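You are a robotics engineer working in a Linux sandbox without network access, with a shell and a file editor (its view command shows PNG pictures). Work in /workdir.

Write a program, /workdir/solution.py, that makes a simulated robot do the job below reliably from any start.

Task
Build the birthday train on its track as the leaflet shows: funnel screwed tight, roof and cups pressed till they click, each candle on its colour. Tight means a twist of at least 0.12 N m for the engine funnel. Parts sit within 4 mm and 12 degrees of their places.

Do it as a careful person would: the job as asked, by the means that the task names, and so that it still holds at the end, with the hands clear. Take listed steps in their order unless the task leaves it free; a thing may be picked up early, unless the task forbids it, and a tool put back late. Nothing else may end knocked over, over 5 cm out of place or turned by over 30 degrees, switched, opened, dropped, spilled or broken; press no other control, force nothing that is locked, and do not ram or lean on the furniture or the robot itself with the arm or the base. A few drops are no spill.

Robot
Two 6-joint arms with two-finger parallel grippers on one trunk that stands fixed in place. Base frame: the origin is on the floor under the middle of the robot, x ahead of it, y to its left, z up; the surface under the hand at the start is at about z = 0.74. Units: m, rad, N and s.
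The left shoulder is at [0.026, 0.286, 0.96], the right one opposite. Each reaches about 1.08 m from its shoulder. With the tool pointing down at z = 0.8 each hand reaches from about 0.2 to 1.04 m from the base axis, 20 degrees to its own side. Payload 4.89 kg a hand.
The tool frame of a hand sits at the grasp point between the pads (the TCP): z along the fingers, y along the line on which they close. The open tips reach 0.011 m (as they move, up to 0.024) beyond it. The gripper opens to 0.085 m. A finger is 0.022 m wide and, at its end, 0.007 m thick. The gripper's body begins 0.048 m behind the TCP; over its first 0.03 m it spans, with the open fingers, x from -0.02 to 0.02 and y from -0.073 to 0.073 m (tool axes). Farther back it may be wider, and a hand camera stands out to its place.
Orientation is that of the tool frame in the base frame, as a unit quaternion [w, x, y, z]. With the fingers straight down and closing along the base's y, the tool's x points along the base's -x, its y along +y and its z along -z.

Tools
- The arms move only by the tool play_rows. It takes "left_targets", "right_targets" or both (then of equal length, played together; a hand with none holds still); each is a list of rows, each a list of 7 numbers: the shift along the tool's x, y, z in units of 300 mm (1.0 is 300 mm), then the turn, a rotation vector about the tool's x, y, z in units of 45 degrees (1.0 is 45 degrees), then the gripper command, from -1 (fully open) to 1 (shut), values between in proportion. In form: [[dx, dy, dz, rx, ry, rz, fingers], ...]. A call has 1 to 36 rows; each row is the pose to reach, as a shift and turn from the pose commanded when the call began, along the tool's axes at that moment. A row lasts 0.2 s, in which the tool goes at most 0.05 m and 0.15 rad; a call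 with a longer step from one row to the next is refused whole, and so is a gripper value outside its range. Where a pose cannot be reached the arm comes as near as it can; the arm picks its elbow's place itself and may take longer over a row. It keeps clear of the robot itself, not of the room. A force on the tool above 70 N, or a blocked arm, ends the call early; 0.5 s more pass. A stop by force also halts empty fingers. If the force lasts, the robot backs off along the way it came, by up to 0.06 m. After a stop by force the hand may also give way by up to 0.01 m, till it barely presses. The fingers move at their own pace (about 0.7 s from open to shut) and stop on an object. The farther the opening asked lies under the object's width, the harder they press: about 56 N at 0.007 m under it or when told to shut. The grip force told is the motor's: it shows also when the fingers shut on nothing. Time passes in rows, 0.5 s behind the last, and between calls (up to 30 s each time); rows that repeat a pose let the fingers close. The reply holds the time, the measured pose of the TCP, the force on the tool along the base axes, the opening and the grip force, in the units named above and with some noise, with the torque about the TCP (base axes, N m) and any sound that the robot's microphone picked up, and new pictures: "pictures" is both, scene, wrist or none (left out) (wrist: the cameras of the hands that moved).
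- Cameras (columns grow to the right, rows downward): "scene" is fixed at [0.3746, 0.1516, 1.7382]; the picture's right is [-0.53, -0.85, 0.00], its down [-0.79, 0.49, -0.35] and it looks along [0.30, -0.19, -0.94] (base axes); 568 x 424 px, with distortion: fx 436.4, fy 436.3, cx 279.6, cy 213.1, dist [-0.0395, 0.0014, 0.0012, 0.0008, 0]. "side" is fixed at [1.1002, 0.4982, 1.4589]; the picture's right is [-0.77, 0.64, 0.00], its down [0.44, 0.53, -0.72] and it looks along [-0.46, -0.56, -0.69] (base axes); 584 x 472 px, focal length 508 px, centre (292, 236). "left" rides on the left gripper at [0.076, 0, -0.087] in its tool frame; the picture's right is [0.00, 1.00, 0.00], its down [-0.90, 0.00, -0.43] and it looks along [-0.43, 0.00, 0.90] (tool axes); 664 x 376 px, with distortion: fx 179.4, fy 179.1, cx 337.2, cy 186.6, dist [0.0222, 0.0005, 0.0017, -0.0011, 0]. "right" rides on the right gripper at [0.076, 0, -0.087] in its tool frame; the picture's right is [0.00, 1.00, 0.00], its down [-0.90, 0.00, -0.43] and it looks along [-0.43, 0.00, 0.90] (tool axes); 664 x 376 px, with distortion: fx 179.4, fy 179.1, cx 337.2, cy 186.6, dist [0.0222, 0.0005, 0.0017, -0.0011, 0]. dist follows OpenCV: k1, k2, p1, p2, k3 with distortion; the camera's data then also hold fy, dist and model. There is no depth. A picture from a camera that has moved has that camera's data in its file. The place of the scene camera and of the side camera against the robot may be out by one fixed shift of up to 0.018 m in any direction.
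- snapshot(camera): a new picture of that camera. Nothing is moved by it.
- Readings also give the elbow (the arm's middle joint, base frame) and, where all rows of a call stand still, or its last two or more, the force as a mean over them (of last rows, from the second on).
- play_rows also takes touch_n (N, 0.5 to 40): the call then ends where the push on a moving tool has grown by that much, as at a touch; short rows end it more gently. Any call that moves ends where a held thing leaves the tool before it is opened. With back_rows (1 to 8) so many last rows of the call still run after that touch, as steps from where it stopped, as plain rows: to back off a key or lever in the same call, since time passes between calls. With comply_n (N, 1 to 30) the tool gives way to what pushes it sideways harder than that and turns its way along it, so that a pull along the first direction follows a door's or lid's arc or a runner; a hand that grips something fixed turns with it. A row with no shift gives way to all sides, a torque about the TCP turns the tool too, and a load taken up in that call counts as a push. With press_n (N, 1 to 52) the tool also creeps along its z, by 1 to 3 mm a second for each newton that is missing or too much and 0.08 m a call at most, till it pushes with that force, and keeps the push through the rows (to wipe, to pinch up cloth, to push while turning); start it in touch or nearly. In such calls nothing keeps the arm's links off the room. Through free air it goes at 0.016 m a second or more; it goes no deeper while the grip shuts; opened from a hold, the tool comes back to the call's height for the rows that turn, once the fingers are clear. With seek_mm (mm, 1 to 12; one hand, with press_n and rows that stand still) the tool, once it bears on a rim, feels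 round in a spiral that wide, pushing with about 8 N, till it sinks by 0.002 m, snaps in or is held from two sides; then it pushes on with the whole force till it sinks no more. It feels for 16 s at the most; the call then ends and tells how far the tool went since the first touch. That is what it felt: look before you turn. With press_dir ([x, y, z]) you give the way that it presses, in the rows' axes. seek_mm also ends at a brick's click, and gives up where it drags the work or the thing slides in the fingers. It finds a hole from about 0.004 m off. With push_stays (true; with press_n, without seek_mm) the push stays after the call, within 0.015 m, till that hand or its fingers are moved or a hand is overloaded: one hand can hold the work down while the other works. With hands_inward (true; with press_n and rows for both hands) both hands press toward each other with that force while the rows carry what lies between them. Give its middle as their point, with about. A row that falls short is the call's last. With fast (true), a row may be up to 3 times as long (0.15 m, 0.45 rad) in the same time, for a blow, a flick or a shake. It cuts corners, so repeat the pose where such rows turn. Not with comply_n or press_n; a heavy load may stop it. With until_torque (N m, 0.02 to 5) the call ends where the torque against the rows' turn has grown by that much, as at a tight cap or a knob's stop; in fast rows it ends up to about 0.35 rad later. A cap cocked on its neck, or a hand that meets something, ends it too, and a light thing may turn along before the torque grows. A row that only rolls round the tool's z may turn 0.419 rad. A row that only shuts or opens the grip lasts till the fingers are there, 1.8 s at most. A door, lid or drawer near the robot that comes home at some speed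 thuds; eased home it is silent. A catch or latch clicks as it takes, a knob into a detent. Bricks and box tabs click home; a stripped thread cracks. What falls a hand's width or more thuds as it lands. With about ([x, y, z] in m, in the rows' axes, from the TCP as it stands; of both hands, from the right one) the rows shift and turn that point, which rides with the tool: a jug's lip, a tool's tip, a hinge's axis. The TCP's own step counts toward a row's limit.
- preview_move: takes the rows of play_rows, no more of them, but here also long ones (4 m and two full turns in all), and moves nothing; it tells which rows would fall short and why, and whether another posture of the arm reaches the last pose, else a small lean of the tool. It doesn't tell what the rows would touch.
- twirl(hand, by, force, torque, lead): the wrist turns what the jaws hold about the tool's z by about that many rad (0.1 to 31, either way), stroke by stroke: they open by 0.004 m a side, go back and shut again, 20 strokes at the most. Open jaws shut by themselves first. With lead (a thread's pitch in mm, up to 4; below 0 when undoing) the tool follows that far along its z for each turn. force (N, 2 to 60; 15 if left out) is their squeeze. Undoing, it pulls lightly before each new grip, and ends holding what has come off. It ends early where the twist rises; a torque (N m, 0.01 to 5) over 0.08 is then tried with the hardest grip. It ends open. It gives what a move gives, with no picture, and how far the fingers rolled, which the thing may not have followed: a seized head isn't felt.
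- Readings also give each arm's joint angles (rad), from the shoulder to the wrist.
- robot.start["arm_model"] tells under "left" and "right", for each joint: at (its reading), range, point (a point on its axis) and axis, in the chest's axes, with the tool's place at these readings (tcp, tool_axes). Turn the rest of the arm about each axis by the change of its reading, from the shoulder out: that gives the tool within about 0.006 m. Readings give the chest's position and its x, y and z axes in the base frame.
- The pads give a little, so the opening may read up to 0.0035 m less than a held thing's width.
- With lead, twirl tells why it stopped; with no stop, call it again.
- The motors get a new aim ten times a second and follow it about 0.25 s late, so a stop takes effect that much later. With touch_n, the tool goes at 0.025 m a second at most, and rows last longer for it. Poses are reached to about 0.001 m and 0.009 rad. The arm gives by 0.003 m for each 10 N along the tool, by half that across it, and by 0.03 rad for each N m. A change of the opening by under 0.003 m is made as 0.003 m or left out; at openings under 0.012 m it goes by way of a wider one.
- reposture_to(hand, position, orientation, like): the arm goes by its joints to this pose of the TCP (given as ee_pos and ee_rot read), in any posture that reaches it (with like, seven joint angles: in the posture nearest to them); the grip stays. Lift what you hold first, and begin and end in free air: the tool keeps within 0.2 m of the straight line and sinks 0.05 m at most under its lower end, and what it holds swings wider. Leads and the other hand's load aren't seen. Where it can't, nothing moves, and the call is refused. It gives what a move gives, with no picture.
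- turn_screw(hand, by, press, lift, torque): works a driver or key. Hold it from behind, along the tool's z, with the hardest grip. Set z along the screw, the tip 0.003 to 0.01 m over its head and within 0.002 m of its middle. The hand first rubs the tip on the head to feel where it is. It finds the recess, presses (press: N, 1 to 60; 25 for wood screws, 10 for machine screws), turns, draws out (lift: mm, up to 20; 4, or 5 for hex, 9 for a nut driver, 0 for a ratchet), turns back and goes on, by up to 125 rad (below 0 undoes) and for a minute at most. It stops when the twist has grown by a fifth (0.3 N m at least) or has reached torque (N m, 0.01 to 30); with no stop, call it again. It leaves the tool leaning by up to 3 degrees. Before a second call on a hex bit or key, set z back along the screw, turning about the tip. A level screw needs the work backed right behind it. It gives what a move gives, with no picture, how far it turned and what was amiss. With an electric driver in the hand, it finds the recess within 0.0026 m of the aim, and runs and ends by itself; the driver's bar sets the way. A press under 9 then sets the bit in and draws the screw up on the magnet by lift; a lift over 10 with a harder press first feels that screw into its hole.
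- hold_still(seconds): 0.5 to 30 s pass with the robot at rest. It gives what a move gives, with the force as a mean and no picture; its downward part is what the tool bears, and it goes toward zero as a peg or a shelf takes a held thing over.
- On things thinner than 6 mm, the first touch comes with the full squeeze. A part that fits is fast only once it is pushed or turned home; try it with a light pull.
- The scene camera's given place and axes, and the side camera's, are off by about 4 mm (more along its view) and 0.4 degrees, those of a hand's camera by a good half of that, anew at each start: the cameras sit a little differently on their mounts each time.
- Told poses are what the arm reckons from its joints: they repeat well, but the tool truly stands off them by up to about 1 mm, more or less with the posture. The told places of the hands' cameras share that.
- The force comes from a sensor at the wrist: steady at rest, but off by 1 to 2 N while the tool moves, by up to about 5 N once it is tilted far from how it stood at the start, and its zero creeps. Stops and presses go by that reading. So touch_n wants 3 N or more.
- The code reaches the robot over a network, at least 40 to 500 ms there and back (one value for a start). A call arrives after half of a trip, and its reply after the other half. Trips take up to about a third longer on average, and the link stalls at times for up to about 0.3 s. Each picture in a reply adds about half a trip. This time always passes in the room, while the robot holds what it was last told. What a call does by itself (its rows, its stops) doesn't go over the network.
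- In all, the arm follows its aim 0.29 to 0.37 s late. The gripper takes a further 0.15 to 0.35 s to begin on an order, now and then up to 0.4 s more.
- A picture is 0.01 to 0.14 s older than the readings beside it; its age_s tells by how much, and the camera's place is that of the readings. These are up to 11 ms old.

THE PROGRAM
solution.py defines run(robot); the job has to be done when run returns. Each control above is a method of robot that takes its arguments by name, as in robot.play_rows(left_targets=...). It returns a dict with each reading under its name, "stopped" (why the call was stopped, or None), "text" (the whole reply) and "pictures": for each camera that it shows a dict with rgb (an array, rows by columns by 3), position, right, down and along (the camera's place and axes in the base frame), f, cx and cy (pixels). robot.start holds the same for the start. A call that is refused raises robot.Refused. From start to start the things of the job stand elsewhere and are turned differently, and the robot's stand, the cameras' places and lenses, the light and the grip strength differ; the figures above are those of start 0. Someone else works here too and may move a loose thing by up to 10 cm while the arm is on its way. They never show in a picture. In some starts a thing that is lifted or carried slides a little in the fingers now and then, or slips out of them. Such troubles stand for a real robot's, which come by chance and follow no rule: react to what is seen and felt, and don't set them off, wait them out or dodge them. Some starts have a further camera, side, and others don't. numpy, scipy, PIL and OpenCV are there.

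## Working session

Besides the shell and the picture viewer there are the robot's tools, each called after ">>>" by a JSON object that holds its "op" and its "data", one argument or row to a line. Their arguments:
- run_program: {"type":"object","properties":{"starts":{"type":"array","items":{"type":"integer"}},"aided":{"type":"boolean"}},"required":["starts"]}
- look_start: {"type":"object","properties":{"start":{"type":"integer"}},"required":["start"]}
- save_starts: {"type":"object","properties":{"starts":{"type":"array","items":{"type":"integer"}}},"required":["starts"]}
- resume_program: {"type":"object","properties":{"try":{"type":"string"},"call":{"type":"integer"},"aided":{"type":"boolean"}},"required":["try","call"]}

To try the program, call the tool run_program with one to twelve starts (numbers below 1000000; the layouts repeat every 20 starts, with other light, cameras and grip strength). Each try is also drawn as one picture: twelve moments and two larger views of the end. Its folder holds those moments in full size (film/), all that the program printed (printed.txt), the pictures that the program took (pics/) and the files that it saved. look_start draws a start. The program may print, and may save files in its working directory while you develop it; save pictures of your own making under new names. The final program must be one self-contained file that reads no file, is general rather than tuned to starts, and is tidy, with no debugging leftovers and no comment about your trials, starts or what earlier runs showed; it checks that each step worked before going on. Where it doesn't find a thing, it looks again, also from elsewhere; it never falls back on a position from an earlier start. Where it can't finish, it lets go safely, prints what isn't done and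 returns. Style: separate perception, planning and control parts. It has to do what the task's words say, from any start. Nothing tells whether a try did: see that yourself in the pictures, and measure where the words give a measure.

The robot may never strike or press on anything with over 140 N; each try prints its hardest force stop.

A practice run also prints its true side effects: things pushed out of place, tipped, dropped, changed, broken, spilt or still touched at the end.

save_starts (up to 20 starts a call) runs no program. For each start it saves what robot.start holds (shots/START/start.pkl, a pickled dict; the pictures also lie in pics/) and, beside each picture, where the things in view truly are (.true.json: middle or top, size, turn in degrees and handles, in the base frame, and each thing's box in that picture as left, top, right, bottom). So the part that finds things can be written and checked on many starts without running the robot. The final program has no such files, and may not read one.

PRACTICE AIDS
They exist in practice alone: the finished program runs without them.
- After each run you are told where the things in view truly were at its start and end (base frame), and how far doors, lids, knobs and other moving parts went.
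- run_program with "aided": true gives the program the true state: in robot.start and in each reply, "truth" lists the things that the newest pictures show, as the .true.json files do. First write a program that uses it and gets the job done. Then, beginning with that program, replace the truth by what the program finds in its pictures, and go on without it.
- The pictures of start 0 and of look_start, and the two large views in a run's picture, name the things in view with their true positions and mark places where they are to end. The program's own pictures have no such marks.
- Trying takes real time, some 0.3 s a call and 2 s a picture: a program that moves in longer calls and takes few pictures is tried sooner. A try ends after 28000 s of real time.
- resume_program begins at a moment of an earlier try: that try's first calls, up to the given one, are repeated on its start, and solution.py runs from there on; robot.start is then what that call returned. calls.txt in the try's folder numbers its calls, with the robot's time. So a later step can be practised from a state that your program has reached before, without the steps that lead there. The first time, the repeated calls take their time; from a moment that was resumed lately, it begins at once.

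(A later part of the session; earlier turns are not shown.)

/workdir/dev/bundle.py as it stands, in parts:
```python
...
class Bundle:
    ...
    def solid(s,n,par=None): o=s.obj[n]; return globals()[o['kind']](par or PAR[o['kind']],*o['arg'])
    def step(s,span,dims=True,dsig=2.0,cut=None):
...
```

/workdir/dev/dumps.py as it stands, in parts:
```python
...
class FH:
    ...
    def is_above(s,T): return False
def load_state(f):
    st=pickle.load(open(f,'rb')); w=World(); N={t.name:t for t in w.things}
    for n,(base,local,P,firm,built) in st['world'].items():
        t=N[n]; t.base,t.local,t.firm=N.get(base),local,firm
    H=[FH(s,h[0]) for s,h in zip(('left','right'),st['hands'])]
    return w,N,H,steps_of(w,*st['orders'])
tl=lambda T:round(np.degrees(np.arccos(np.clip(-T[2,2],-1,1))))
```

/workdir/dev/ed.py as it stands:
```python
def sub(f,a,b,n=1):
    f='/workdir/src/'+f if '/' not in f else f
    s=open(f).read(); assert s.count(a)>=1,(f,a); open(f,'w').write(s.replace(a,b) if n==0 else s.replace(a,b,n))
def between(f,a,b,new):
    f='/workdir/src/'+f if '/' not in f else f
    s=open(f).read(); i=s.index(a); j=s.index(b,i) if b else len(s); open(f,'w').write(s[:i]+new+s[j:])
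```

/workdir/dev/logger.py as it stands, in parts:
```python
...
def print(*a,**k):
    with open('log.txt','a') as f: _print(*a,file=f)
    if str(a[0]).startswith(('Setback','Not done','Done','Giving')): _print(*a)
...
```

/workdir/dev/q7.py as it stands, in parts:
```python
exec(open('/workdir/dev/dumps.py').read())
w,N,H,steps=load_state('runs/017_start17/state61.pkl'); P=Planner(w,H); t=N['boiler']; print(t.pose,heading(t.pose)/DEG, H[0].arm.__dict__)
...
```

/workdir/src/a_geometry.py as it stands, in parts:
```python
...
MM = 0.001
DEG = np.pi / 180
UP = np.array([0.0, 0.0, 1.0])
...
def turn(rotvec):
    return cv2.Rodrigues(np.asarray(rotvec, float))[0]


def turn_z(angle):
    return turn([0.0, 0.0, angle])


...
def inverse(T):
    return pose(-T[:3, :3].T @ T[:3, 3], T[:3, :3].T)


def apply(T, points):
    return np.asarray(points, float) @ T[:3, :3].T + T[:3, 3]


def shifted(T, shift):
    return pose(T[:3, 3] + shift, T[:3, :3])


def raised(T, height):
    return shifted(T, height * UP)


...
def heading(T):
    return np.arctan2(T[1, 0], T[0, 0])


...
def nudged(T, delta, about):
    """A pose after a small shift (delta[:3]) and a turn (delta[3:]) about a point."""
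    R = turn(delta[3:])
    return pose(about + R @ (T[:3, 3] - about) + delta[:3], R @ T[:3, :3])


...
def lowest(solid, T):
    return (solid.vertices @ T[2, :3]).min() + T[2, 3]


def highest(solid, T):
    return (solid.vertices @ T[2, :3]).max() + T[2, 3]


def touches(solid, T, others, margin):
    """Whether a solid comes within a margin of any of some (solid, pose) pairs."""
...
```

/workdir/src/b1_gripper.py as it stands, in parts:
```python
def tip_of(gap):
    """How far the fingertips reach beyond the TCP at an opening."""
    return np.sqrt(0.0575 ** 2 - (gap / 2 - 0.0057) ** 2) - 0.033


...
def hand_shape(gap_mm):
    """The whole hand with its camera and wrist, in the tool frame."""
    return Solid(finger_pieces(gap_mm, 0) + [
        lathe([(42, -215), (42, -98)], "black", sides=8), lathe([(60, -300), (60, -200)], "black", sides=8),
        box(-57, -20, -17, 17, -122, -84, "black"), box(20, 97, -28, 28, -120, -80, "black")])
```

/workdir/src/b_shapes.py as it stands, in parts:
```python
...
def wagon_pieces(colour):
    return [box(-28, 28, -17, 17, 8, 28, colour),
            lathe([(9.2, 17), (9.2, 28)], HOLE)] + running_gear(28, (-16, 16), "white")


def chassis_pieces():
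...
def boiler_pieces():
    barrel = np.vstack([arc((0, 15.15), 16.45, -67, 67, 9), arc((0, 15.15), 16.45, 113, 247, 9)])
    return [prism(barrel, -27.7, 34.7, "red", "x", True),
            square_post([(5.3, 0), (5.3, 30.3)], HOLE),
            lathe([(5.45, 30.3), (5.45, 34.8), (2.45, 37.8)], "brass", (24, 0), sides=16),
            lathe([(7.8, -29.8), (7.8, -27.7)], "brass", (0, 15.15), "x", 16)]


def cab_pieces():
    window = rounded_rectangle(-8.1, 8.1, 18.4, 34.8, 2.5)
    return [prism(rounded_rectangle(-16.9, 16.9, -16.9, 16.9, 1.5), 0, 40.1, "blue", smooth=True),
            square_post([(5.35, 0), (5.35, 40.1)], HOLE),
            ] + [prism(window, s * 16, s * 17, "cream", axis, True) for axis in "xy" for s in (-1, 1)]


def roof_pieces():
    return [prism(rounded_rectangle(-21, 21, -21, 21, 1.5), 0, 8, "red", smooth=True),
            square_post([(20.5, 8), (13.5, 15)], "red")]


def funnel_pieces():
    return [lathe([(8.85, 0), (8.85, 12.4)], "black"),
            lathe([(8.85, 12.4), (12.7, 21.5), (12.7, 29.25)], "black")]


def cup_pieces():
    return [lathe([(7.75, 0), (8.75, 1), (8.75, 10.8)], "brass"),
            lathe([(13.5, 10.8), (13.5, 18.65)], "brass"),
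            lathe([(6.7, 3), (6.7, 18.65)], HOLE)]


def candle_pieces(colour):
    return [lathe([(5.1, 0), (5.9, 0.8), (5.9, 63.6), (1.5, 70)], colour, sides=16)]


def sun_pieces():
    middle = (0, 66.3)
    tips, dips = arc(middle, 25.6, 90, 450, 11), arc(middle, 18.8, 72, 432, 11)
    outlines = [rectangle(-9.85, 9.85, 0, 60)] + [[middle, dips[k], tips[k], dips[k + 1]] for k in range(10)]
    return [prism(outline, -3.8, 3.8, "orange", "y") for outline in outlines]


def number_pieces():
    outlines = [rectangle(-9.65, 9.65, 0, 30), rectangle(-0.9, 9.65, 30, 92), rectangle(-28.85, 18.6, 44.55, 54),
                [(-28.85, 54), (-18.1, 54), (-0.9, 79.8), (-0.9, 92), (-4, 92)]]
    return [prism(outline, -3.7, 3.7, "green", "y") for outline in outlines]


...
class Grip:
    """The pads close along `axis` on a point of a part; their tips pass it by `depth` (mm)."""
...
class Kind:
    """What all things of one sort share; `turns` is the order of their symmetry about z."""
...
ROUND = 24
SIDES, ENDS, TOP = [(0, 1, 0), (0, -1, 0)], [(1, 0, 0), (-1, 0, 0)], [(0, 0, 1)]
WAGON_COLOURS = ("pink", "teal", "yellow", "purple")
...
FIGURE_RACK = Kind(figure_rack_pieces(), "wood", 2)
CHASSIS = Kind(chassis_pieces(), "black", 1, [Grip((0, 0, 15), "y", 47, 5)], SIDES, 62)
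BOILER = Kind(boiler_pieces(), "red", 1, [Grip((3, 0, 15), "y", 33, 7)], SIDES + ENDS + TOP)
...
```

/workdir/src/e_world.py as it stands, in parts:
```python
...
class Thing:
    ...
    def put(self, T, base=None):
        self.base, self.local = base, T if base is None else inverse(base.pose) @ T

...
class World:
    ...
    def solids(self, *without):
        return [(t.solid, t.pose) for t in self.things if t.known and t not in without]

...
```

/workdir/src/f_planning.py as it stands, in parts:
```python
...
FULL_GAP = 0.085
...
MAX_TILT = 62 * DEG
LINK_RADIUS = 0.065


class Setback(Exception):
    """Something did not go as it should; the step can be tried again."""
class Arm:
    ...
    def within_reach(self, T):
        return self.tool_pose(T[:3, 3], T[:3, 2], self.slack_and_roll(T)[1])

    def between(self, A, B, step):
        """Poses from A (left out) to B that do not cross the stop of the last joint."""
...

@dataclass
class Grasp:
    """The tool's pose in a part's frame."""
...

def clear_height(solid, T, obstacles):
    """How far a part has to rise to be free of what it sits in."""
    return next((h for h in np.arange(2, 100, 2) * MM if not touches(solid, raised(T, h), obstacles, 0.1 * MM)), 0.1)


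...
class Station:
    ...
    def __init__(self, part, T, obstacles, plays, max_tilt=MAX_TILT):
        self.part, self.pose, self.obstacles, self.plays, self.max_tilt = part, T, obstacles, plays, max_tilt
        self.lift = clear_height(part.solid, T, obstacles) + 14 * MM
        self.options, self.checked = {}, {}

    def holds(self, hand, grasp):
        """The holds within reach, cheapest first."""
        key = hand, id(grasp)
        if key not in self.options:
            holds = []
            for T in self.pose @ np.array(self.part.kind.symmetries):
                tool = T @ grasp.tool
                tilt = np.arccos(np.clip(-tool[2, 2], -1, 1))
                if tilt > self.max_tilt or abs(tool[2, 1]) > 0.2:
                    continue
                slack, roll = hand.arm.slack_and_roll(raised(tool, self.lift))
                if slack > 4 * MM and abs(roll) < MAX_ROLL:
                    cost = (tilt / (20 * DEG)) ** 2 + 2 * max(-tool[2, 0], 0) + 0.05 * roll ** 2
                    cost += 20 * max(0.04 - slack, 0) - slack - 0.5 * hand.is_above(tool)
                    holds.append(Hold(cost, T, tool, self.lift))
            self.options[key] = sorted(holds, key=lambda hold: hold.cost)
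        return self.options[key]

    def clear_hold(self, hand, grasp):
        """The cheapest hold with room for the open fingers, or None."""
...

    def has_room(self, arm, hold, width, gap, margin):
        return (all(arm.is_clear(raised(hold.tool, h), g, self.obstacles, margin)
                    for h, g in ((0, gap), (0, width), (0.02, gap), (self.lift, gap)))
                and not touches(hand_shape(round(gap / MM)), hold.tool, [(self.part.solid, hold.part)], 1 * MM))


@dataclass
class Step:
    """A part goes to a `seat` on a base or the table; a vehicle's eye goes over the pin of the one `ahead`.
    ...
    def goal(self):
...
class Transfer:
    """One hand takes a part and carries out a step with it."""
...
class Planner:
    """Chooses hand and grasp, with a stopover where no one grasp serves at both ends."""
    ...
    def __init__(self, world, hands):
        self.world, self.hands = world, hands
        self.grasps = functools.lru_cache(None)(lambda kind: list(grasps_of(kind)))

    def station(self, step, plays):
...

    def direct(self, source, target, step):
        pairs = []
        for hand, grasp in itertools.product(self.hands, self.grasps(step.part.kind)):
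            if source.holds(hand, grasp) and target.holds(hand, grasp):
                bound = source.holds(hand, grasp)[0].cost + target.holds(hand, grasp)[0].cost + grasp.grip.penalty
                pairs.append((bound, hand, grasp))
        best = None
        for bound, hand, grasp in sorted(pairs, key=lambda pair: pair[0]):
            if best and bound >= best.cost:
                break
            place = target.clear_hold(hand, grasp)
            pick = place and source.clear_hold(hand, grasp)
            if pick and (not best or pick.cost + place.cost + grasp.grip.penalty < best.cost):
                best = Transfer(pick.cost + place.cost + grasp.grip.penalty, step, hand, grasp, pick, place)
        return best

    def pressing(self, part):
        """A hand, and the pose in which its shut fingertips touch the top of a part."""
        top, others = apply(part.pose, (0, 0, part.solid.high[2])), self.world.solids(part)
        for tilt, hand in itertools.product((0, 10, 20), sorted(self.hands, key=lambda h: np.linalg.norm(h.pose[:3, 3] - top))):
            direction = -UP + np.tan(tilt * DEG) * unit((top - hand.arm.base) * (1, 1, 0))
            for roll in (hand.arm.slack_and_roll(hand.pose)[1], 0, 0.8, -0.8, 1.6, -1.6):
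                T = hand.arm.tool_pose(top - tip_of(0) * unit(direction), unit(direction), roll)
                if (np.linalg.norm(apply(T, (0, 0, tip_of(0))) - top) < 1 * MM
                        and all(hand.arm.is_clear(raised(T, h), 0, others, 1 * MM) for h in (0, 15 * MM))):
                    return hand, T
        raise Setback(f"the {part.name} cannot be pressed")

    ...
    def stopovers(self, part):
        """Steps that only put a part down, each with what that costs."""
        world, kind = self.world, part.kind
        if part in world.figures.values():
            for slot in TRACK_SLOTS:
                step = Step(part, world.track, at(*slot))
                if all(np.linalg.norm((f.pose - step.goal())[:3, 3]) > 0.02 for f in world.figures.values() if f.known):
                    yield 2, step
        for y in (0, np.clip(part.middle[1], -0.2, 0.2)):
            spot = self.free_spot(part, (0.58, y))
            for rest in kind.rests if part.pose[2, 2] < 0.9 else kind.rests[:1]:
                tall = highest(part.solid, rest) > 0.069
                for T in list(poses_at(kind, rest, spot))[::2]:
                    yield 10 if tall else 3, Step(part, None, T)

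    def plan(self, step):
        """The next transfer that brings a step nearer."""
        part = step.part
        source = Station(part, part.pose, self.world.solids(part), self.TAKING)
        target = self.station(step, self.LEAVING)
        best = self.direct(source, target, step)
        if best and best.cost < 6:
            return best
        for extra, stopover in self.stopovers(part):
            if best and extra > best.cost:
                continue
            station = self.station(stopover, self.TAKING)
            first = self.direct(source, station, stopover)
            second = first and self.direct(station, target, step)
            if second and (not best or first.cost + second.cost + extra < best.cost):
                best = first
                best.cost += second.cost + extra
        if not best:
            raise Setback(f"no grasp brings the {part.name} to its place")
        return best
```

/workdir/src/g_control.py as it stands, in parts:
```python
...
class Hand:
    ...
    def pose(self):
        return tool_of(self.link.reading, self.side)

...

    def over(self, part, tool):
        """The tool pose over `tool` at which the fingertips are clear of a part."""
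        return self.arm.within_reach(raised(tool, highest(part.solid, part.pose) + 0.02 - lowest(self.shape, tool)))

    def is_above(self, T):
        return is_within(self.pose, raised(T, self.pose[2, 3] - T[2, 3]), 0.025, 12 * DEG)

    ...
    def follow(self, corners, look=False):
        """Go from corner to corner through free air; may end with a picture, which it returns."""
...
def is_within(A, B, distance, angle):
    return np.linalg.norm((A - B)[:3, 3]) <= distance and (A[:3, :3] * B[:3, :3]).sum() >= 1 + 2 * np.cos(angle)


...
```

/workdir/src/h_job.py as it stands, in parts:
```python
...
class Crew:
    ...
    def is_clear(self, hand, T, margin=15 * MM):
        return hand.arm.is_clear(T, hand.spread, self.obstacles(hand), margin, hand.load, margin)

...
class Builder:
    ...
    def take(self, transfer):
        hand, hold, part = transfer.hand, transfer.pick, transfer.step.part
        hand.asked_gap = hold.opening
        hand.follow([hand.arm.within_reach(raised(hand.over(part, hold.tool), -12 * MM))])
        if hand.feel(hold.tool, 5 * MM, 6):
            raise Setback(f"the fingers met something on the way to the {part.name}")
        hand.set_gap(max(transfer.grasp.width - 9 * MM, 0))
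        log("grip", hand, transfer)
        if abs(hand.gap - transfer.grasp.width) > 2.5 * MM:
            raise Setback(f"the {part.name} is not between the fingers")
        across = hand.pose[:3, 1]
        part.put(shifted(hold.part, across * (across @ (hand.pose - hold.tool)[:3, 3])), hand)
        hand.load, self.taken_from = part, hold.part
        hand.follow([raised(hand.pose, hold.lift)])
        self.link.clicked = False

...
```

```bash
cd /workdir; export OMP_NUM_THREADS=1; cat > /tmp/e.py <<'E'
exec(open('/workdir/dev/ed.py').read())
between('b_shapes.py','CHASSIS = Kind(',None,'''CHASSIS_GRIPS = [Grip((0, 0, 15), "y", 47, 5)] + [
    Grip(post, axis, 10.2, 8, 2) for post in ((-22, 0, 38), (32, 0, 46)) for axis in "xy"]
BOILER_GRIPS = [Grip((3, 0, 15), "y", 33, 7), Grip((2.7, 0, 15), "x", 64, 7, 1.5)] + [
    Grip((x, 0, 15), "y", 33, 7, 2) for x in (-17, 24)]
WAGON_GRIPS = [Grip((0, 0, 15), "y", 47, 5), Grip((0, 0, 25), "y", 34, 2, 2)] + [
    Grip((0, y, 25), "x", 56, 2, 3) for y in (-15, 15)]
CAB_GRIPS = [Grip((0, 0, 28), "y", 34, 9), Grip((0, 0, 15), "y", 34, 6, 1.5)]
ROOF_GRIPS = [Grip((0, 0, 5), "y", 42, 2.5), Grip((0, 0, 5), "y", 42, 0.8, 1)]
FUNNEL_GRIPS = [Grip((0, 0, 25), "y", 25.6, 6), Grip((0, 0, 6), "y", 17.7, 4, 2)]
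CUP_GRIPS = [Grip((0, 0, 15), "y", 27, 2), Grip((0, 0, 5), "y", 17.5, 3, 2)]
CANDLE_GRIPS = [Grip((0, 0, 52), "y", 12, 8)]
SUN_GRIPS = [Grip((0, 0, 70), "y", 8, 8), Grip((0, 0, 66), "x", 48.7, 11, 1.5), Grip((0, 0, 30), "x", 19.7, 2, 4)]
NUMBER_GRIPS = [Grip((2, 0, 74), "y", 8, 8), Grip((-5.1, 0, 49), "x", 47.5, 7, 2.5), Grip((0, 0, 22), "x", 19.3, 2, 4)]

CHASSIS = Kind(chassis_pieces(), "black", 1, CHASSIS_GRIPS, SIDES, 62)
BOILER = Kind(boiler_pieces(), "red", 1, BOILER_GRIPS, SIDES + ENDS + TOP)
CAB = Kind(cab_pieces(), "blue", 4, CAB_GRIPS, ENDS[:1] + TOP)
ROOF = Kind(roof_pieces(), "red", 4, ROOF_GRIPS, ENDS[:1] + TOP)
FUNNEL = Kind(funnel_pieces(), "black", ROUND, FUNNEL_GRIPS, ENDS[:1] + TOP)
CUP = Kind(cup_pieces(), "brass", ROUND, CUP_GRIPS, ENDS[:1] + TOP)
SUN = Kind(sun_pieces(), "orange", 2, SUN_GRIPS, SIDES[:1])
NUMBER = Kind(number_pieces(), "green", 1, NUMBER_GRIPS, SIDES)
WAGONS = {colour: Kind(wagon_pieces(colour), colour, 1, WAGON_GRIPS, SIDES + TOP, 40) for colour in WAGON_COLOURS}
CANDLES = {colour: Kind(candle_pieces(colour), colour, ROUND, CANDLE_GRIPS, ENDS[:1]) for colour in WAGON_COLOURS}
''')
between('f_planning.py','@dataclass\nclass Grasp','def clear_height','''@dataclass(eq=False)
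class Grasp:
    """The tool's pose in a part's frame."""
    solid: Solid
    grip: Grip
    tool: np.ndarray
    penalty: float

    @property
    def width(self):
        return self.grip.width * MM

    @property
    def pivot(self):
        """The middle of the pads' contact, in the tool frame."""
        return apply(inverse(self.tool), np.array(self.grip.point) * MM)

    @functools.cached_property
    def is_sound(self):
        """Whether nothing else of the part stands in the way of the closing fingers."""
        return not touches(hand_shape(round(self.grip.width + 3)), self.tool, [(self.solid, np.eye(4))], 0.1 * MM)


@functools.lru_cache(None)
def grasps_of(kind):
    """Each grip from all sides, with the pads' middle or, as it may take near the table, with a corner."""
    grasps = []
    for grip in kind.grips:
        k = "xyz".index(grip.axis)
        contacts = (0, grip.depth, 0), (-8.5, min(grip.depth, 2), 4), (8.5, min(grip.depth, 2), 4)
        for angle, side, (aside, depth, penalty) in itertools.product(np.arange(0, 360, 10) * DEG, (1, -1), contacts):
            y = side * np.eye(3)[k]
            z = turn(y * angle) @ np.eye(3)[(k + 1) % 3]
            position = (grip.point + aside * np.cross(y, z) + depth * z) * MM - tip_of(grip.width * MM) * z
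            grasps.append(Grasp(kind.solid, grip, pose(position, np.column_stack([np.cross(y, z), y, z])),
                                grip.penalty + penalty))
    return sorted(grasps, key=lambda grasp: grasp.penalty)


def backed(tool, height):
    """A tool pose drawn up by some height, in the plane of its pads."""
    up = UP - tool[:3, 1] * tool[2, 1]
    return shifted(tool, height * up / up[2])


''')
sub('f_planning.py','key = hand, id(grasp)','key = hand, grasp',0)
sub('f_planning.py','''            for T in self.pose @ np.array(self.part.kind.symmetries):
                tool = T @ grasp.tool
                tilt = np.arccos(np.clip(-tool[2, 2], -1, 1))
                if tilt > self.max_tilt or abs(tool[2, 1]) > 0.2:
                    continue
                slack, roll''','''            tools = self.poses @ grasp.tool
            tilts = np.arccos(np.clip(-tools[:, 2, 2], -1, 1))
            steep = (tilts < self.max_tilt) & (np.abs(tools[:, 2, 1]) < 0.7)
            for T, tool, tilt in zip(self.poses[steep], tools[steep], tilts[steep]):
                slack, roll''')
sub('f_planning.py','''        self.part, self.pose, self.obstacles, self.plays, self.max_tilt = part, T, obstacles, plays, max_tilt
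''','''        self.part, self.obstacles, self.plays, self.max_tilt = part, obstacles, plays, max_tilt
        self.poses = T @ np.array(part.kind.symmetries)
''')
sub('f_planning.py','cost += 20 * max(0.04 - slack, 0) - slack - 0.5 * hand.is_above(tool)','cost += 20 * max(0.04 - slack, 0) - slack - 0.5 * hand.is_above(tool) + 20 * tool[2, 1] ** 2')
between('f_planning.py','    def has_room','@dataclass\nclass Step','''    def has_room(self, arm, hold, width, gap, margin):
        way = [(backed(hold.tool, h), g) for h, g in ((0, gap), (0, width), (0.02, gap), (self.lift, gap))]
        return (gap <= FULL_GAP and all(arm.is_clear(T, g, self.obstacles, margin) for T, g in way)
                and not any(touches(hand_shape(round(gap / MM)), backed(hold.tool, h), [(self.part.solid, hold.part)], MM)
                            for h in (0, 0.01, 0.02)))


''')
sub('f_planning.py','''        self.grasps = functools.lru_cache(None)(lambda kind: list(grasps_of(kind)))
''','')
between('f_planning.py','    def direct(','    def pressing','''    def direct(self, source, target, step, limit=np.inf):
        """The cheapest transfer from one station to another with a single grasp, if it costs under a limit."""
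        best = None
        for penalty, grasps in itertools.groupby(grasps_of(step.part.kind), lambda grasp: grasp.penalty):
            if penalty - 1 > limit:
                break
            pairs = [(source.holds(hand, grasp)[0].cost + target.holds(hand, grasp)[0].cost + penalty, hand, grasp)
                     for grasp in grasps for hand in self.hands
                     if source.holds(hand, grasp) and target.holds(hand, grasp)]
            for bound, hand, grasp in sorted(pairs, key=lambda pair: pair[0]):
                pick = bound < limit and grasp.is_sound and source.clear_hold(hand, grasp)
                place = pick and target.clear_hold(hand, grasp)
                if place and pick.cost + place.cost + penalty < limit:
                    limit = pick.cost + place.cost + penalty
                    best = Transfer(limit, step, hand, grasp, pick, place)
        return best

''')
between('f_planning.py','        best = self.direct(source, target, step)',None,'''        best = self.direct(source, target, step)
        limit = best.cost if best else np.inf
        for extra, stopover in self.stopovers(part) if limit > 6 else ():
            station = self.station(stopover, self.TAKING)
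            first = self.direct(source, station, stopover, limit - extra)
            if first:
                unfinished = UNFINISHED * (2 - stopover.seat[2, 2])
                second = self.direct(station, target, step, min(limit - extra - first.cost, unfinished))
                total = first.cost + extra + (second.cost if second else unfinished)
                if total < limit:
                    best, limit = first, total
        if not best:
            raise Setback(f"no grasp brings the {part.name} to its place")
        return best
''')
sub('f_planning.py','LINK_RADIUS = 0.065\n','LINK_RADIUS = 0.065\nUNFINISHED = 30\n')
sub('f_planning.py','for rest in kind.rests if part.pose[2, 2] < 0.9 else kind.rests[:1]:','for rest in [rest for rest in kind.rests if rest[2, 2] > min(part.pose[2, 2] + 0.3, 0.99)]:')
sub('g_control.py','return self.arm.within_reach(raised(tool, highest(part.solid, part.pose) + 0.02 - lowest(self.shape, tool)))','return self.arm.within_reach(backed(tool, highest(part.solid, part.pose) + room - lowest(self.shape, tool)))')
sub('g_control.py','def over(self, part, tool):','def over(self, part, tool, room=0.02):')
sub('g_control.py','return is_within(self.pose, raised(T, self.pose[2, 3] - T[2, 3]), 0.025, 12 * DEG)','return abs(T[2, 1]) < 0.8 and is_within(self.pose, backed(T, self.pose[2, 3] - T[2, 3]), 0.025, 12 * DEG)')
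sub('h_job.py','hand.follow([hand.arm.within_reach(raised(hand.over(part, hold.tool), -12 * MM))])','hand.follow([hand.over(part, hold.tool, 8 * MM)])')
E
python /tmp/e.py; cat > dev/t4.py <<'E'
# Monte Carlo of the planner: t4.py mode seed n [part indices]
exec(open('/workdir/dev/dumps.py').read())
import collections
mode=sys.argv[1]; rng=np.random.default_rng(int(sys.argv[2])); n=int(sys.argv[3]); ks=list(map(int,sys.argv[4:])) or list(range(19))
F={}
for f in sorted(glob.glob('runs/0*_start*/state2[0-9].pkl')): F[int(f.split('start')[1].split('/')[0])%20]=f
res=collections.defaultdict(list)
def solve(P,step):
    out=[]; t0=time.process_time()
    for i in range(4):
        try: p=P.plan(step)
        except Setback: out.append('!!'); break
        out.append(f"{p.hand.side[0]}{p.grasp.grip.axis}{p.grasp.grip.width:.0f}p{p.grasp.penalty:.0f}:{tl(p.pick.tool)}/{tl(p.place.tool)}")
        if p.step is step: break
        p.step.part.put(p.place.part,p.step.base)
    else: out.append('!!loop')
    return out,time.process_time()-t0
if mode=='plain':
    for L in sorted(F):
        w,N,H,steps=load_state(F[L]); P=Planner(w,H); o=[]; T=0
        for s in steps:
            out,t=solve(P,s); T+=t; s.part.put(s.goal(),s.base)
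            if len(out)>1 or not out[0].endswith('p0:0/0'): o.append(s.part.name+' '+'>'.join(out))
        print(L,round(T),o,flush=True)
    sys.exit()
for i in range(n):
    L=rng.choice(sorted(F)); k=ks[i%len(ks)]; w,N,H,steps=load_state(F[L]); P=Planner(w,H)
    for s in steps[:k]: s.part.put(s.goal(),s.base)
    s=steps[k]; t=s.part
    if mode=='move' and t.base: continue
    for _ in range(200):
        a=rng.uniform(0,7); r=rng.uniform(.04,.1); ri=0
        if mode=='move': T=nudged(t.pose,np.array([r*np.cos(a),r*np.sin(a),0,0,0,rng.uniform(-.3,.3)]),t.middle)
        else:
            ri=rng.integers(1,len(t.kind.rests)); c=t.middle+rng.uniform(0,1)*(s.goal()[:3,3]-t.middle)+rng.normal(0,.02,3)
            T=pose((0,0,.74),turn_z(a))@t.kind.rests[ri]; T=shifted(T,(c-apply(T,t.solid.centre))*(1,1,0))
        c=apply(T,t.solid.centre)
        if not touches(t.solid,T,w.solids(t),.003) and .36<c[0]<1.1 and -.56<c[1]<.5: break
    else: continue
    t.put(T); out,tt=solve(P,s); name=t.name.split()[-1] if 'cup' not in t.name else 'cup'
    res[name,ri].append(('!!' not in out[-1],len(out),tt))
    if '!!' in out[-1] or tt>25 or '-v' in mode: print(L,t.name,ri,c.round(3),round(heading(T)/DEG),out,round(tt,1),flush=True)
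    if '!!' in out[-1]: pickle.dump((F[L],k,T),open(f'/tmp/fail_{mode}_{sys.argv[2]}_{i}.pkl','wb'))
for k,v in sorted(res.items()): v=np.array(v,float); print(k,'n',len(v),'ok',int(v[:,0].sum()),'transfers %.1f'%v[:,1].mean(),'cpu %.1f max %.1f'%(v[:,2].mean(),v[:,2].max()))
E
(timeout 550 python dev/t4.py plain 0 0 > /tmp/o1 2>&1 &) ; timeout 550 python dev/t4.py move 1 260 0 1 2 3 4 5 6 7 8 9 10 11 12 > /tmp/o2 2>&1; cat /tmp/o1 /tmp/o2
```

```text
0 2 ['cab ly34p0:20/20', 'number ly8p0:30/30']
1 1 ['number ly8p0:10/10']
2 1 []
3 1 ['number ly8p0:20/20']
4 1 ['pink candle ry12p0:10/10', 'number ly8p0:20/20']
5 1 ['number ly8p0:0/0>ry8p0:0/0', 'sun ly8p0:10/10']
6 2 ['cab ly34p0:10/10', 'funnel ly26p0:20/20>ly26p0:0/0', 'roof ly42p1:10/10', 'number ly8p0:10/10>ry8p0:0/0', 'sun lx49p2:20/20']
7 1 ['number ly8p0:20/20']
8 1 ['pink candle ry12p0:10/10', 'number ly8p0:20/20']
9 1 ['number ly8p0:30/30']
10 1 []
12 1 []
13 1 []
14 1 ['roof ly42p1:10/10', 'pink wagon ry47p0:30/30>ry47p0:0/0', 'number ly8p0:10/10>ry8p0:0/0', 'sun lx49p2:30/30']
('boiler', 0) n 20 ok 20 transfers 1.0 cpu 0.0 max 0.5
('cab', 0) n 20 ok 20 transfers 1.0 cpu 0.0 max 0.1
('chassis', 0) n 20 ok 20 transfers 1.0 cpu 0.0 max 0.1
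('cup', 0) n 80 ok 80 transfers 1.0 cpu 0.1 max 1.2
('funnel', 0) n 20 ok 20 transfers 1.1 cpu 0.1 max 0.6
('roof', 0) n 20 ok 20 transfers 1.0 cpu 0.0 max 0.1
('wagon', 0) n 80 ok 80 transfers 1.0 cpu 0.0 max 0.2
```

```bash
cd /workdir; export OMP_NUM_THREADS=1; tail -3 /tmp/o1; ls runs/016_start11/state* | head -3; sed -i "s#glob.glob('runs/0\*_start\*/state2\[0-9\].pkl')#[min(glob.glob(d+'/state*.pkl'),key=lambda f:int(f.split('state')[1][:-4])) for d in glob.glob('runs/01[5-9]_start*')+glob.glob('runs/02*_start*') if glob.glob(d+'/state[23][0-9].pkl')]#" dev/t4.py;  (timeout 550 python dev/t4.py move 2 2000 0 1 2 3 4 5 6 7 8 9 10 11 12 > /tmp/o1 2>&1 &) ; timeout 550 python dev/t4.py fall 1 76 > /tmp/o2 2>&1; cat /tmp/o1 /tmp/o2
```

```text
15 1 ['teal wagon ly34p2:10/10']
16 1 ['number ly8p0:10/10']
17 1 ['boiler lx64p2:10/10>ly33p0:0/0', 'purple wagon ry34p2:10/10', 'number ly8p0:10/10']
runs/016_start11/state103.pkl
runs/016_start11/state124.pkl
runs/016_start11/state139.pkl
14 pink wagon 0 [ 1.09  -0.348  0.754] 10 ['!!'] 0.1
9 chassis 1 [0.644 0.097 0.756] 122 ['!!'] 0.2
0 cab 2 [0.968 0.188 0.76 ] 170 ['!!'] 0.2
16 pink wagon 3 [ 0.673 -0.022  0.754] -80 ['!!'] 0.6
16 purple wagon 3 [ 0.578 -0.049  0.754] 50 ['!!'] 0.7
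4 cup 1 2 [0.746 0.048 0.749] 31 ['!!'] 0.7
12 cup 2 2 [ 0.713 -0.086  0.749] 81 ['!!'] 0.6
4 cup 4 2 [ 0.899 -0.243  0.749] -37 ['!!'] 0.5
12 yellow candle 1 [ 0.845 -0.452  0.746] -109 ['!!'] 0.3
17 number 1 [0.852 0.246 0.744] 116 ['!!'] 0.2
0 sun 1 [0.798 0.209 0.744] 7 ['!!'] 0.3
2 cab 1 [0.672 0.121 0.757] 75 ['!!'] 0.3
16 teal wagon 3 [ 0.629 -0.088  0.754] 8 ['!!'] 0.7
8 yellow wagon 3 [0.695 0.029 0.754] 39 ['!!'] 0.7
2 cup 1 2 [ 0.646 -0.149  0.749] 72 ['!!'] 0.7
16 cup 4 2 [ 0.656 -0.158  0.749] 1 ['!!'] 0.7
6 pink candle 1 [ 0.862 -0.388  0.746] -113 ['!!'] 0.3
12 yellow candle 1 [ 0.851 -0.437  0.746] -104 ['!!'] 0.2
17 number 1 [ 0.874 -0.117  0.744] -162 ['!!'] 0.2
6 cab 1 [0.873 0.137 0.757] 35 ['!!'] 0.1
6 boiler 2 [0.879 0.282 0.756] 6 ['!!'] 0.1
14 pink wagon 3 [ 1.059 -0.339  0.754] 7 ['!!'] 0.1
7 cup 1 2 [ 0.643 -0.235  0.749] -145 ['!!'] 0.7
0 cup 3 2 [ 0.479 -0.113  0.749] 164 ['!!'] 0.7
17 cup 4 2 [0.641 0.011 0.749] -112 ['!!'] 0.7
10 pink candle 1 [ 0.689 -0.282  0.746] 79 ['!!'] 0.3
15 yellow candle 1 [ 0.718 -0.383  0.746] 96 ['!!'] 0.2
5 number 2 [0.888 0.133 0.744] -158 ['!!'] 0.2
10 sun 1 [0.858 0.223 0.744] -89 ['!!'] 0.1
11 chassis 2 [0.744 0.11  0.756] 87 ['!!'] 0.1
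11 pink wagon 3 [ 0.717 -0.314  0.754] 131 ['!!'] 0.4
4 teal wagon 3 [0.7   0.148 0.754] 144 ['!!'] 0.6
10 cup 1 2 [ 0.642 -0.059  0.749] 82 ['!!'] 0.7
17 pink candle 1 [ 0.77  -0.292  0.746] 81 ['!!'] 0.2
15 yellow candle 1 [ 0.745 -0.382  0.746] 95 ['!!'] 0.2
12 number 1 [0.734 0.145 0.744] -30 ['!!'] 0.2
5 sun 1 [0.882 0.184 0.744] 66 ['!!'] 0.2
('boiler', np.int64(1)) n 1 ok 1 transfers 2.0 cpu 0.3 max 0.3
('boiler', np.int64(2)) n 1 ok 0 transfers 1.0 cpu 0.1 max 0.1
('boiler', np.int64(4)) n 2 ok 2 transfers 2.0 cpu 0.5 max 0.7
('cab', np.int64(1)) n 2 ok 0 transfers 1.0 cpu 0.2 max 0.3
('cab', np.int64(2)) n 2 ok 1 transfers 1.5 cpu 0.7 max 1.1
('candle', np.int64(1)) n 16 ok 9 transfers 1.0 cpu 0.3 max 0.4
('chassis', np.int64(1)) n 1 ok 0 transfers 1.0 cpu 0.2 max 0.2
('chassis', np.int64(2)) n 3 ok 2 transfers 1.7 cpu 0.2 max 0.2
('cup', np.int64(1)) n 7 ok 7 transfers 2.0 cpu 2.0 max 3.1
('cup', np.int64(2)) n 9 ok 0 transfers 1.0 cpu 0.7 max 0.7
('funnel', np.int64(1)) n 1 ok 1 transfers 2.0 cpu 0.6 max 0.6
('funnel', np.int64(2)) n 3 ok 3 transfers 3.0 cpu 3.9 max 4.0
('number', np.int64(1)) n 3 ok 0 transfers 1.0 cpu 0.2 max 0.2
('number', np.int64(2)) n 1 ok 0 transfers 1.0 cpu 0.2 max 0.2
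('roof', np.int64(1)) n 2 ok 2 transfers 1.0 cpu 0.2 max 0.2
('roof', np.int64(2)) n 2 ok 2 transfers 2.0 cpu 1.3 max 1.4
('sun', np.int64(1)) n 3 ok 0 transfers 1.0 cpu 0.2 max 0.3
('wagon', np.int64(1)) n 3 ok 3 transfers 1.3 cpu 0.2 max 0.3
('wagon', np.int64(2)) n 6 ok 6 transfers 2.0 cpu 0.2 max 0.3
('wagon', np.int64(3)) n 7 ok 0 transfers 1.0 cpu 0.5 max 0.7
```

```bash
cd /workdir; export OMP_NUM_THREADS=1; cat /tmp/o1; cat > /tmp/e.py <<'E'
exec(open('/workdir/dev/ed.py').read())
sub('b_shapes.py','Grip((0, y, 25), "x", 56, 2, 3) for y in (-15, 15)]','Grip((0, y, z), "x", 56, 2, 3) for y in (-15, 15) for z in (11, 25)]')
sub('b_shapes.py','Grip((0, 0, 66), "x", 48.7, 11, 1.5), Grip((0, 0, 30), "x", 19.7, 2, 4)]','Grip((0, 0, 66), "x", 48.7, 11, 1.5), Grip((0, 2, 32), "x", 19.7, 2, 4)]')
sub('b_shapes.py','Grip((-5.1, 0, 49), "x", 47.5, 7, 2.5), Grip((0, 0, 22), "x", 19.3, 2, 4)]','Grip((-5.1, 0, 49), "x", 47.5, 7, 2.5)] + [\n    Grip((0, y, 22), "x", 19.3, 2, 4) for y in (-2, 2)]')
sub('b_shapes.py','CUP_GRIPS, ENDS[:1] + TOP)','CUP_GRIPS, [(1, 0, 0), (1, 0, 0.4)] + TOP)')
sub('f_planning.py','for rest in [rest for rest in kind.rests if rest[2, 2] > min(part.pose[2, 2] + 0.3, 0.99)]:','for rest in [rest for rest in kind.rests if rest[2, 2] > part.pose[2, 2] - 0.3]:')
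sub('/workdir/dev/t4.py','range(4):\n        try','range(5):\n        try')
E
python /tmp/e.py; (timeout 550 python dev/t4.py fall 2 150 0 1 2 3 4 > /tmp/o1 2>&1 &) ; timeout 550 python dev/t4.py fall 1 76 > /tmp/o2 2>&1; sleep 60; cat /tmp/o1 /tmp/o2
```

```text
14 pink wagon 0 [ 1.09  -0.348  0.754] 10 ['!!'] 0.1
0 cab 0 [1.008 0.231 0.76 ] 5 ['!!'] 0.2
15 chassis 1 [0.623 0.316 0.756] 120 ['lx10p6:6/6', 'lx10p6:6/6', 'lx10p6:6/6', 'lx10p6:6/6', 0 cab 0 [1.035 0.196 0.76 ] 14 chassis 1 [0.785 0.307 0.756] 115 ['lx10p6:6/6', 'lx10p6:6/6', 'lx10p6:6/6', 'lx10p6:6/6', 'lx10p6:6/6', '!!loop'] 5.5
11 boiler 1 [0.935 0.352 0.756] -145 ['!!'] 0.3
2 chassis 1 [0.632 0.053 0.756] 53 ['lx10p6:6/6', 'lx10p6:6/6', 'lx10p6:6/6', 'lx10p6:6/6', 'lx10p6:6/6', '!!loop'] 6.3
3 boiler 2 [ 0.679 -0.001  0.756] -58 ['rx64p2:2/2', 'rx64p2:2/2', 'rx64p2:2/2', 'rx64p2:2/2', 'rx64p2:2/2', '!!loop'] 4.0
13 boiler 2 [0.712 0.31  0.756] 19 ['!!'] 0.5
2 chassis 1 [0.605 0.114 0.756] -71 ['lx10p6:4/4', 'lx10p6:4/4', 'lx10p6:4/4', 'lx10p6:4/4', 'lx10p6:4/4', '!!loop'] 6.2
9 cab 1 [0.849 0.205 0.757] -175 ['!!'] 0.5
2 boiler 2 [0.831 0.147 0.756] 40 ['lx64p2:2/2', 'lx64p2:2/2', 'lx64p2:2/2', 'lx64p2:2/2', 'lx64p2:2/2', '!!loop'] 4.5
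13 chassis 1 [0.407 0.276 0.756] 138 ['lx10p6:6/6', 'lx10p6:6/6', 'lx10p6:6/6', 'lx10p6:6/6', 'lx10p6:6/6', '!!loop'] 5.7
('boiler', np.int64(1)) n 5 ok 4 transfers 2.2 cpu 1.3 max 2.4
('boiler', np.int64(2)) n 9 ok 6 transfers 3.1 cpu 1.9 max 4.5
('boiler', np.int64(3)) n 5 ok 5 transfers 1.6 cpu 2.1 max 3.0
('boiler', np.int64(4)) n 4 ok 4 transfers 2.2 cpu 2.3 max 4.9
('boiler', np.int64(5)) n 7 ok 7 transfers 2.6 cpu 6.4 max 8.2
('cab', np.int64(1)) n 15 ok 14 transfers 1.3 cpu 1.3 max 2.4
('cab', np.int64(2)) n 15 ok 15 transfers 2.1 cpu 2.5 max 3.6
('chassis', np.int64(1)) n 15 ok 10 transfers 3.5 cpu 3.0 max 6.3
('chassis', np.int64(2)) n 15 ok 15 transfers 2.2 cpu 1.4 max 2.4
('funnel', np.int64(1)) n 17 ok 17 transfers 2.1 cpu 4.0 max 7.1
('funnel', np.int64(2)) n 13 ok 13 transfers 3.2 cpu 7.7 max 9.2
('roof', np.int64(1)) n 17 ok 17 transfers 1.1 cpu 1.0 max 2.0
('roof', np.int64(2)) n 13 ok 13 transfers 2.0 cpu 2.5 max 3.9
9 chassis 1 [0.644 0.097 0.756] 122 ['lx10p6:6/6', 'lx10p6:6/6', 'lx10p6:6/6', 'lx10p6:6/6', 'lx10p6:6/6', '!!loop'] 6.6
0 cab 2 [0.968 0.188 0.76 ] 170 ['!!'] 0.4
4 cup 1 3 [0.746 0.048 0.749] 31 ['ly27p0:0/0', 'ly27p0:0/0', 'ly27p0:0/0', 'ly27p0:0/0', 'ly27p0:0/0', '!!loop'] 16.4
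12 cup 2 3 [ 0.713 -0.086  0.749] 81 ['ry27p0:0/0', 'ry27p0:0/0', 'ry27p0:0/0', 'ry27p0:0/0', 'ry27p0:0/0', '!!loop'] 15.6
12 yellow candle 1 [ 0.845 -0.452  0.746] -109 ['!!'] 0.9
17 number 1 [0.852 0.246 0.744] 116 ['lx19p4:0/0', 'lx19p4:0/0', 'lx19p4:0/0', 'lx19p4:0/0', 'lx19p4:0/0', '!!loop'] 10.0
0 sun 1 [0.798 0.209 0.744] 7 ['lx20p4:0/0', 'lx20p4:0/0', 'lx20p4:0/0', 'lx20p4:0/0', 'lx20p4:0/0', '!!loop'] 10.9
2 cup 1 3 [ 0.646 -0.149  0.749] 72 ['ry27p0:0/0', 'ry27p0:0/0', 'ry27p0:0/0', 'ry27p0:0/0', 'ry27p0:0/0', '!!loop'] 15.7
16 cup 4 3 [ 0.656 -0.158  0.749] 1 ['ry27p0:0/0', 'ry27p0:0/0', 'ry27p0:0/0', 'ry27p0:0/0', 'ry27p0:0/0', '!!loop'] 15.4
6 pink candle 1 [ 0.862 -0.388  0.746] -113 ['!!'] 0.8
17 number 1 [ 0.874 -0.117  0.744] -162 ['!!'] 0.8
14 pink wagon 3 [ 1.059 -0.339  0.754] 7 ['!!'] 0.2
7 cup 1 3 [ 0.643 -0.235  0.749] -145 ['ry27p0:0/0', 'ry27p0:0/0', 'ry27p0:0/0', 'ry27p0:0/0', 'ry27p0:0/0', '!!loop'] 14.2
0 cup 3 3 [ 0.479 -0.113  0.749] 164 ['ry27p0:0/0', 'ry27p0:0/0', 'ry27p0:0/0', 'ry27p0:0/0', 'ry27p0:0/0', '!!loop'] 14.6
10 pink candle 1 [ 0.689 -0.282  0.746] 79 ['!!'] 1.2
15 yellow candle 1 [ 0.718 -0.383  0.746] 96 ['!!'] 1.1
5 number 2 [0.888 0.133 0.744] -158 ['lx48p6:0/0', 'lx19p4:0/0', 'lx19p4:0/0', 'lx19p4:0/0', 'lx19p4:0/0', '!!loop'] 6.2
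10 sun 1 [0.858 0.223 0.744] -89 ['lx20p4:0/0', 'lx20p4:0/0', 'lx20p4:0/0', 'lx20p4:0/0', 'lx20p4:0/0', '!!loop'] 12.2
10 cup 1 3 [ 0.642 -0.059  0.749] 82 ['ry27p0:0/0', 'ry27p0:0/0', 'ry27p0:0/0', 'ry27p0:0/0', 'ry27p0:0/0', '!!loop'] 15.7
17 pink candle 1 [ 0.77  -0.292  0.746] 81 ['!!'] 1.1
15 yellow candle 1 [ 0.745 -0.382  0.746] 95 ['!!'] 1.0
12 number 1 [0.734 0.145 0.744] -30 ['lx48p6:0/0', 'lx19p4:0/0', 'lx19p4:0/0', 'lx19p4:0/0', 'lx19p4:0/0', '!!loop'] 12.6
5 sun 1 [0.882 0.184 0.744] 66 ['lx49p6:0/0', 'lx20p4:0/0', 'lx20p4:0/0', 'lx20p4:0/0', 'lx20p4:0/0', '!!loop'] 12.1
('boiler', np.int64(1)) n 1 ok 1 transfers 2.0 cpu 1.1 max 1.1
('boiler', np.int64(2)) n 1 ok 1 transfers 3.0 cpu 1.4 max 1.4
('boiler', np.int64(4)) n 2 ok 2 transfers 2.0 cpu 1.8 max 2.0
('cab', np.int64(1)) n 2 ok 2 transfers 2.0 cpu 2.3 max 2.6
('cab', np.int64(2)) n 2 ok 1 transfers 1.5 cpu 1.3 max 2.2
('candle', np.int64(1)) n 16 ok 10 transfers 1.1 cpu 1.6 max 4.1
('chassis', np.int64(1)) n 1 ok 0 transfers 6.0 cpu 6.6 max 6.6
('chassis', np.int64(2)) n 3 ok 3 transfers 2.3 cpu 1.5 max 2.0
('cup', np.int64(1)) n 3 ok 3 transfers 2.0 cpu 5.9 max 7.4
('cup', np.int64(2)) n 6 ok 6 transfers 2.5 cpu 11.1 max 15.6
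('cup', np.int64(3)) n 7 ok 0 transfers 6.0 cpu 15.4 max 16.4
('funnel', np.int64(1)) n 1 ok 1 transfers 2.0 cpu 2.8 max 2.8
('funnel', np.int64(2)) n 3 ok 3 transfers 3.0 cpu 7.4 max 7.5
('number', np.int64(1)) n 3 ok 0 transfers 4.3 cpu 7.8 max 12.6
('number', np.int64(2)) n 1 ok 0 transfers 6.0 cpu 6.2 max 6.2
('roof', np.int64(1)) n 2 ok 2 transfers 1.0 cpu 0.9 max 1.0
('roof', np.int64(2)) n 2 ok 2 transfers 2.0 cpu 2.3 max 2.3
('sun', np.int64(1)) n 3 ok 0 transfers 6.0 cpu 11.7 max 12.2
('wagon', np.int64(1)) n 3 ok 3 transfers 1.3 cpu 1.5 max 1.6
('wagon', np.int64(2)) n 6 ok 6 transfers 2.0 cpu 1.5 max 1.7
('wagon', np.int64(3)) n 7 ok 6 transfers 2.0 cpu 4.6 max 5.7
```

```bash
cd /workdir; ls; wc -l src/*.py dev/*.py; ls runs | tail -20
```

```text
dev
old
pics
runs
shots
solution.py
src
start0
view
   262 src/a_geometry.py
    32 src/b1_gripper.py
   183 src/b_shapes.py
   202 src/c_vision.py
   206 src/d_fitting.py
   224 src/e_world.py
   343 src/f_planning.py
   172 src/g_control.py
   392 src/h_job.py
    50 dev/base0.py
     9 dev/build.py
    69 dev/bundle.py
    53 dev/dumps.py
    19 dev/e1.py
    30 dev/e2.py
    59 dev/e3.py
    31 dev/e4.py
    10 dev/e5.py
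     6 dev/ed.py
    17 dev/fit1.py
    28 dev/fit2.py
    22 dev/fit3.py
    20 dev/fit4.py
    35 dev/geo.py
     7 dev/l1.py
    19 dev/lib.py
    27 dev/lib2.py
    88 dev/logger.py
    11 dev/mont.py
    74 dev/pshapes.py
     7 dev/q1.py
     8 dev/q2.py
    12 dev/q3.py
    10 dev/q4.py
     9 dev/q5.py
    19 dev/q6.py
     9 dev/q7.py
    13 dev/resume.py
    13 dev/show.py
     1 dev/st.py
    14 dev/stat.py
    16 dev/t1.py
    17 dev/t2.py
    37 dev/t3.py
    44 dev/t4.py
    15 dev/truth.py
     6 dev/up.py
     1 dev/verbose.py
  2951 total
015_start0
015_start2
015_start3
015_start4
015_start5
015_start6
016_start0
016_start10
016_start11
016_start12
016_start13
016_start7
016_start8
016_start9
017_start10
017_start12
017_start14
017_start15
017_start16
017_start17
```

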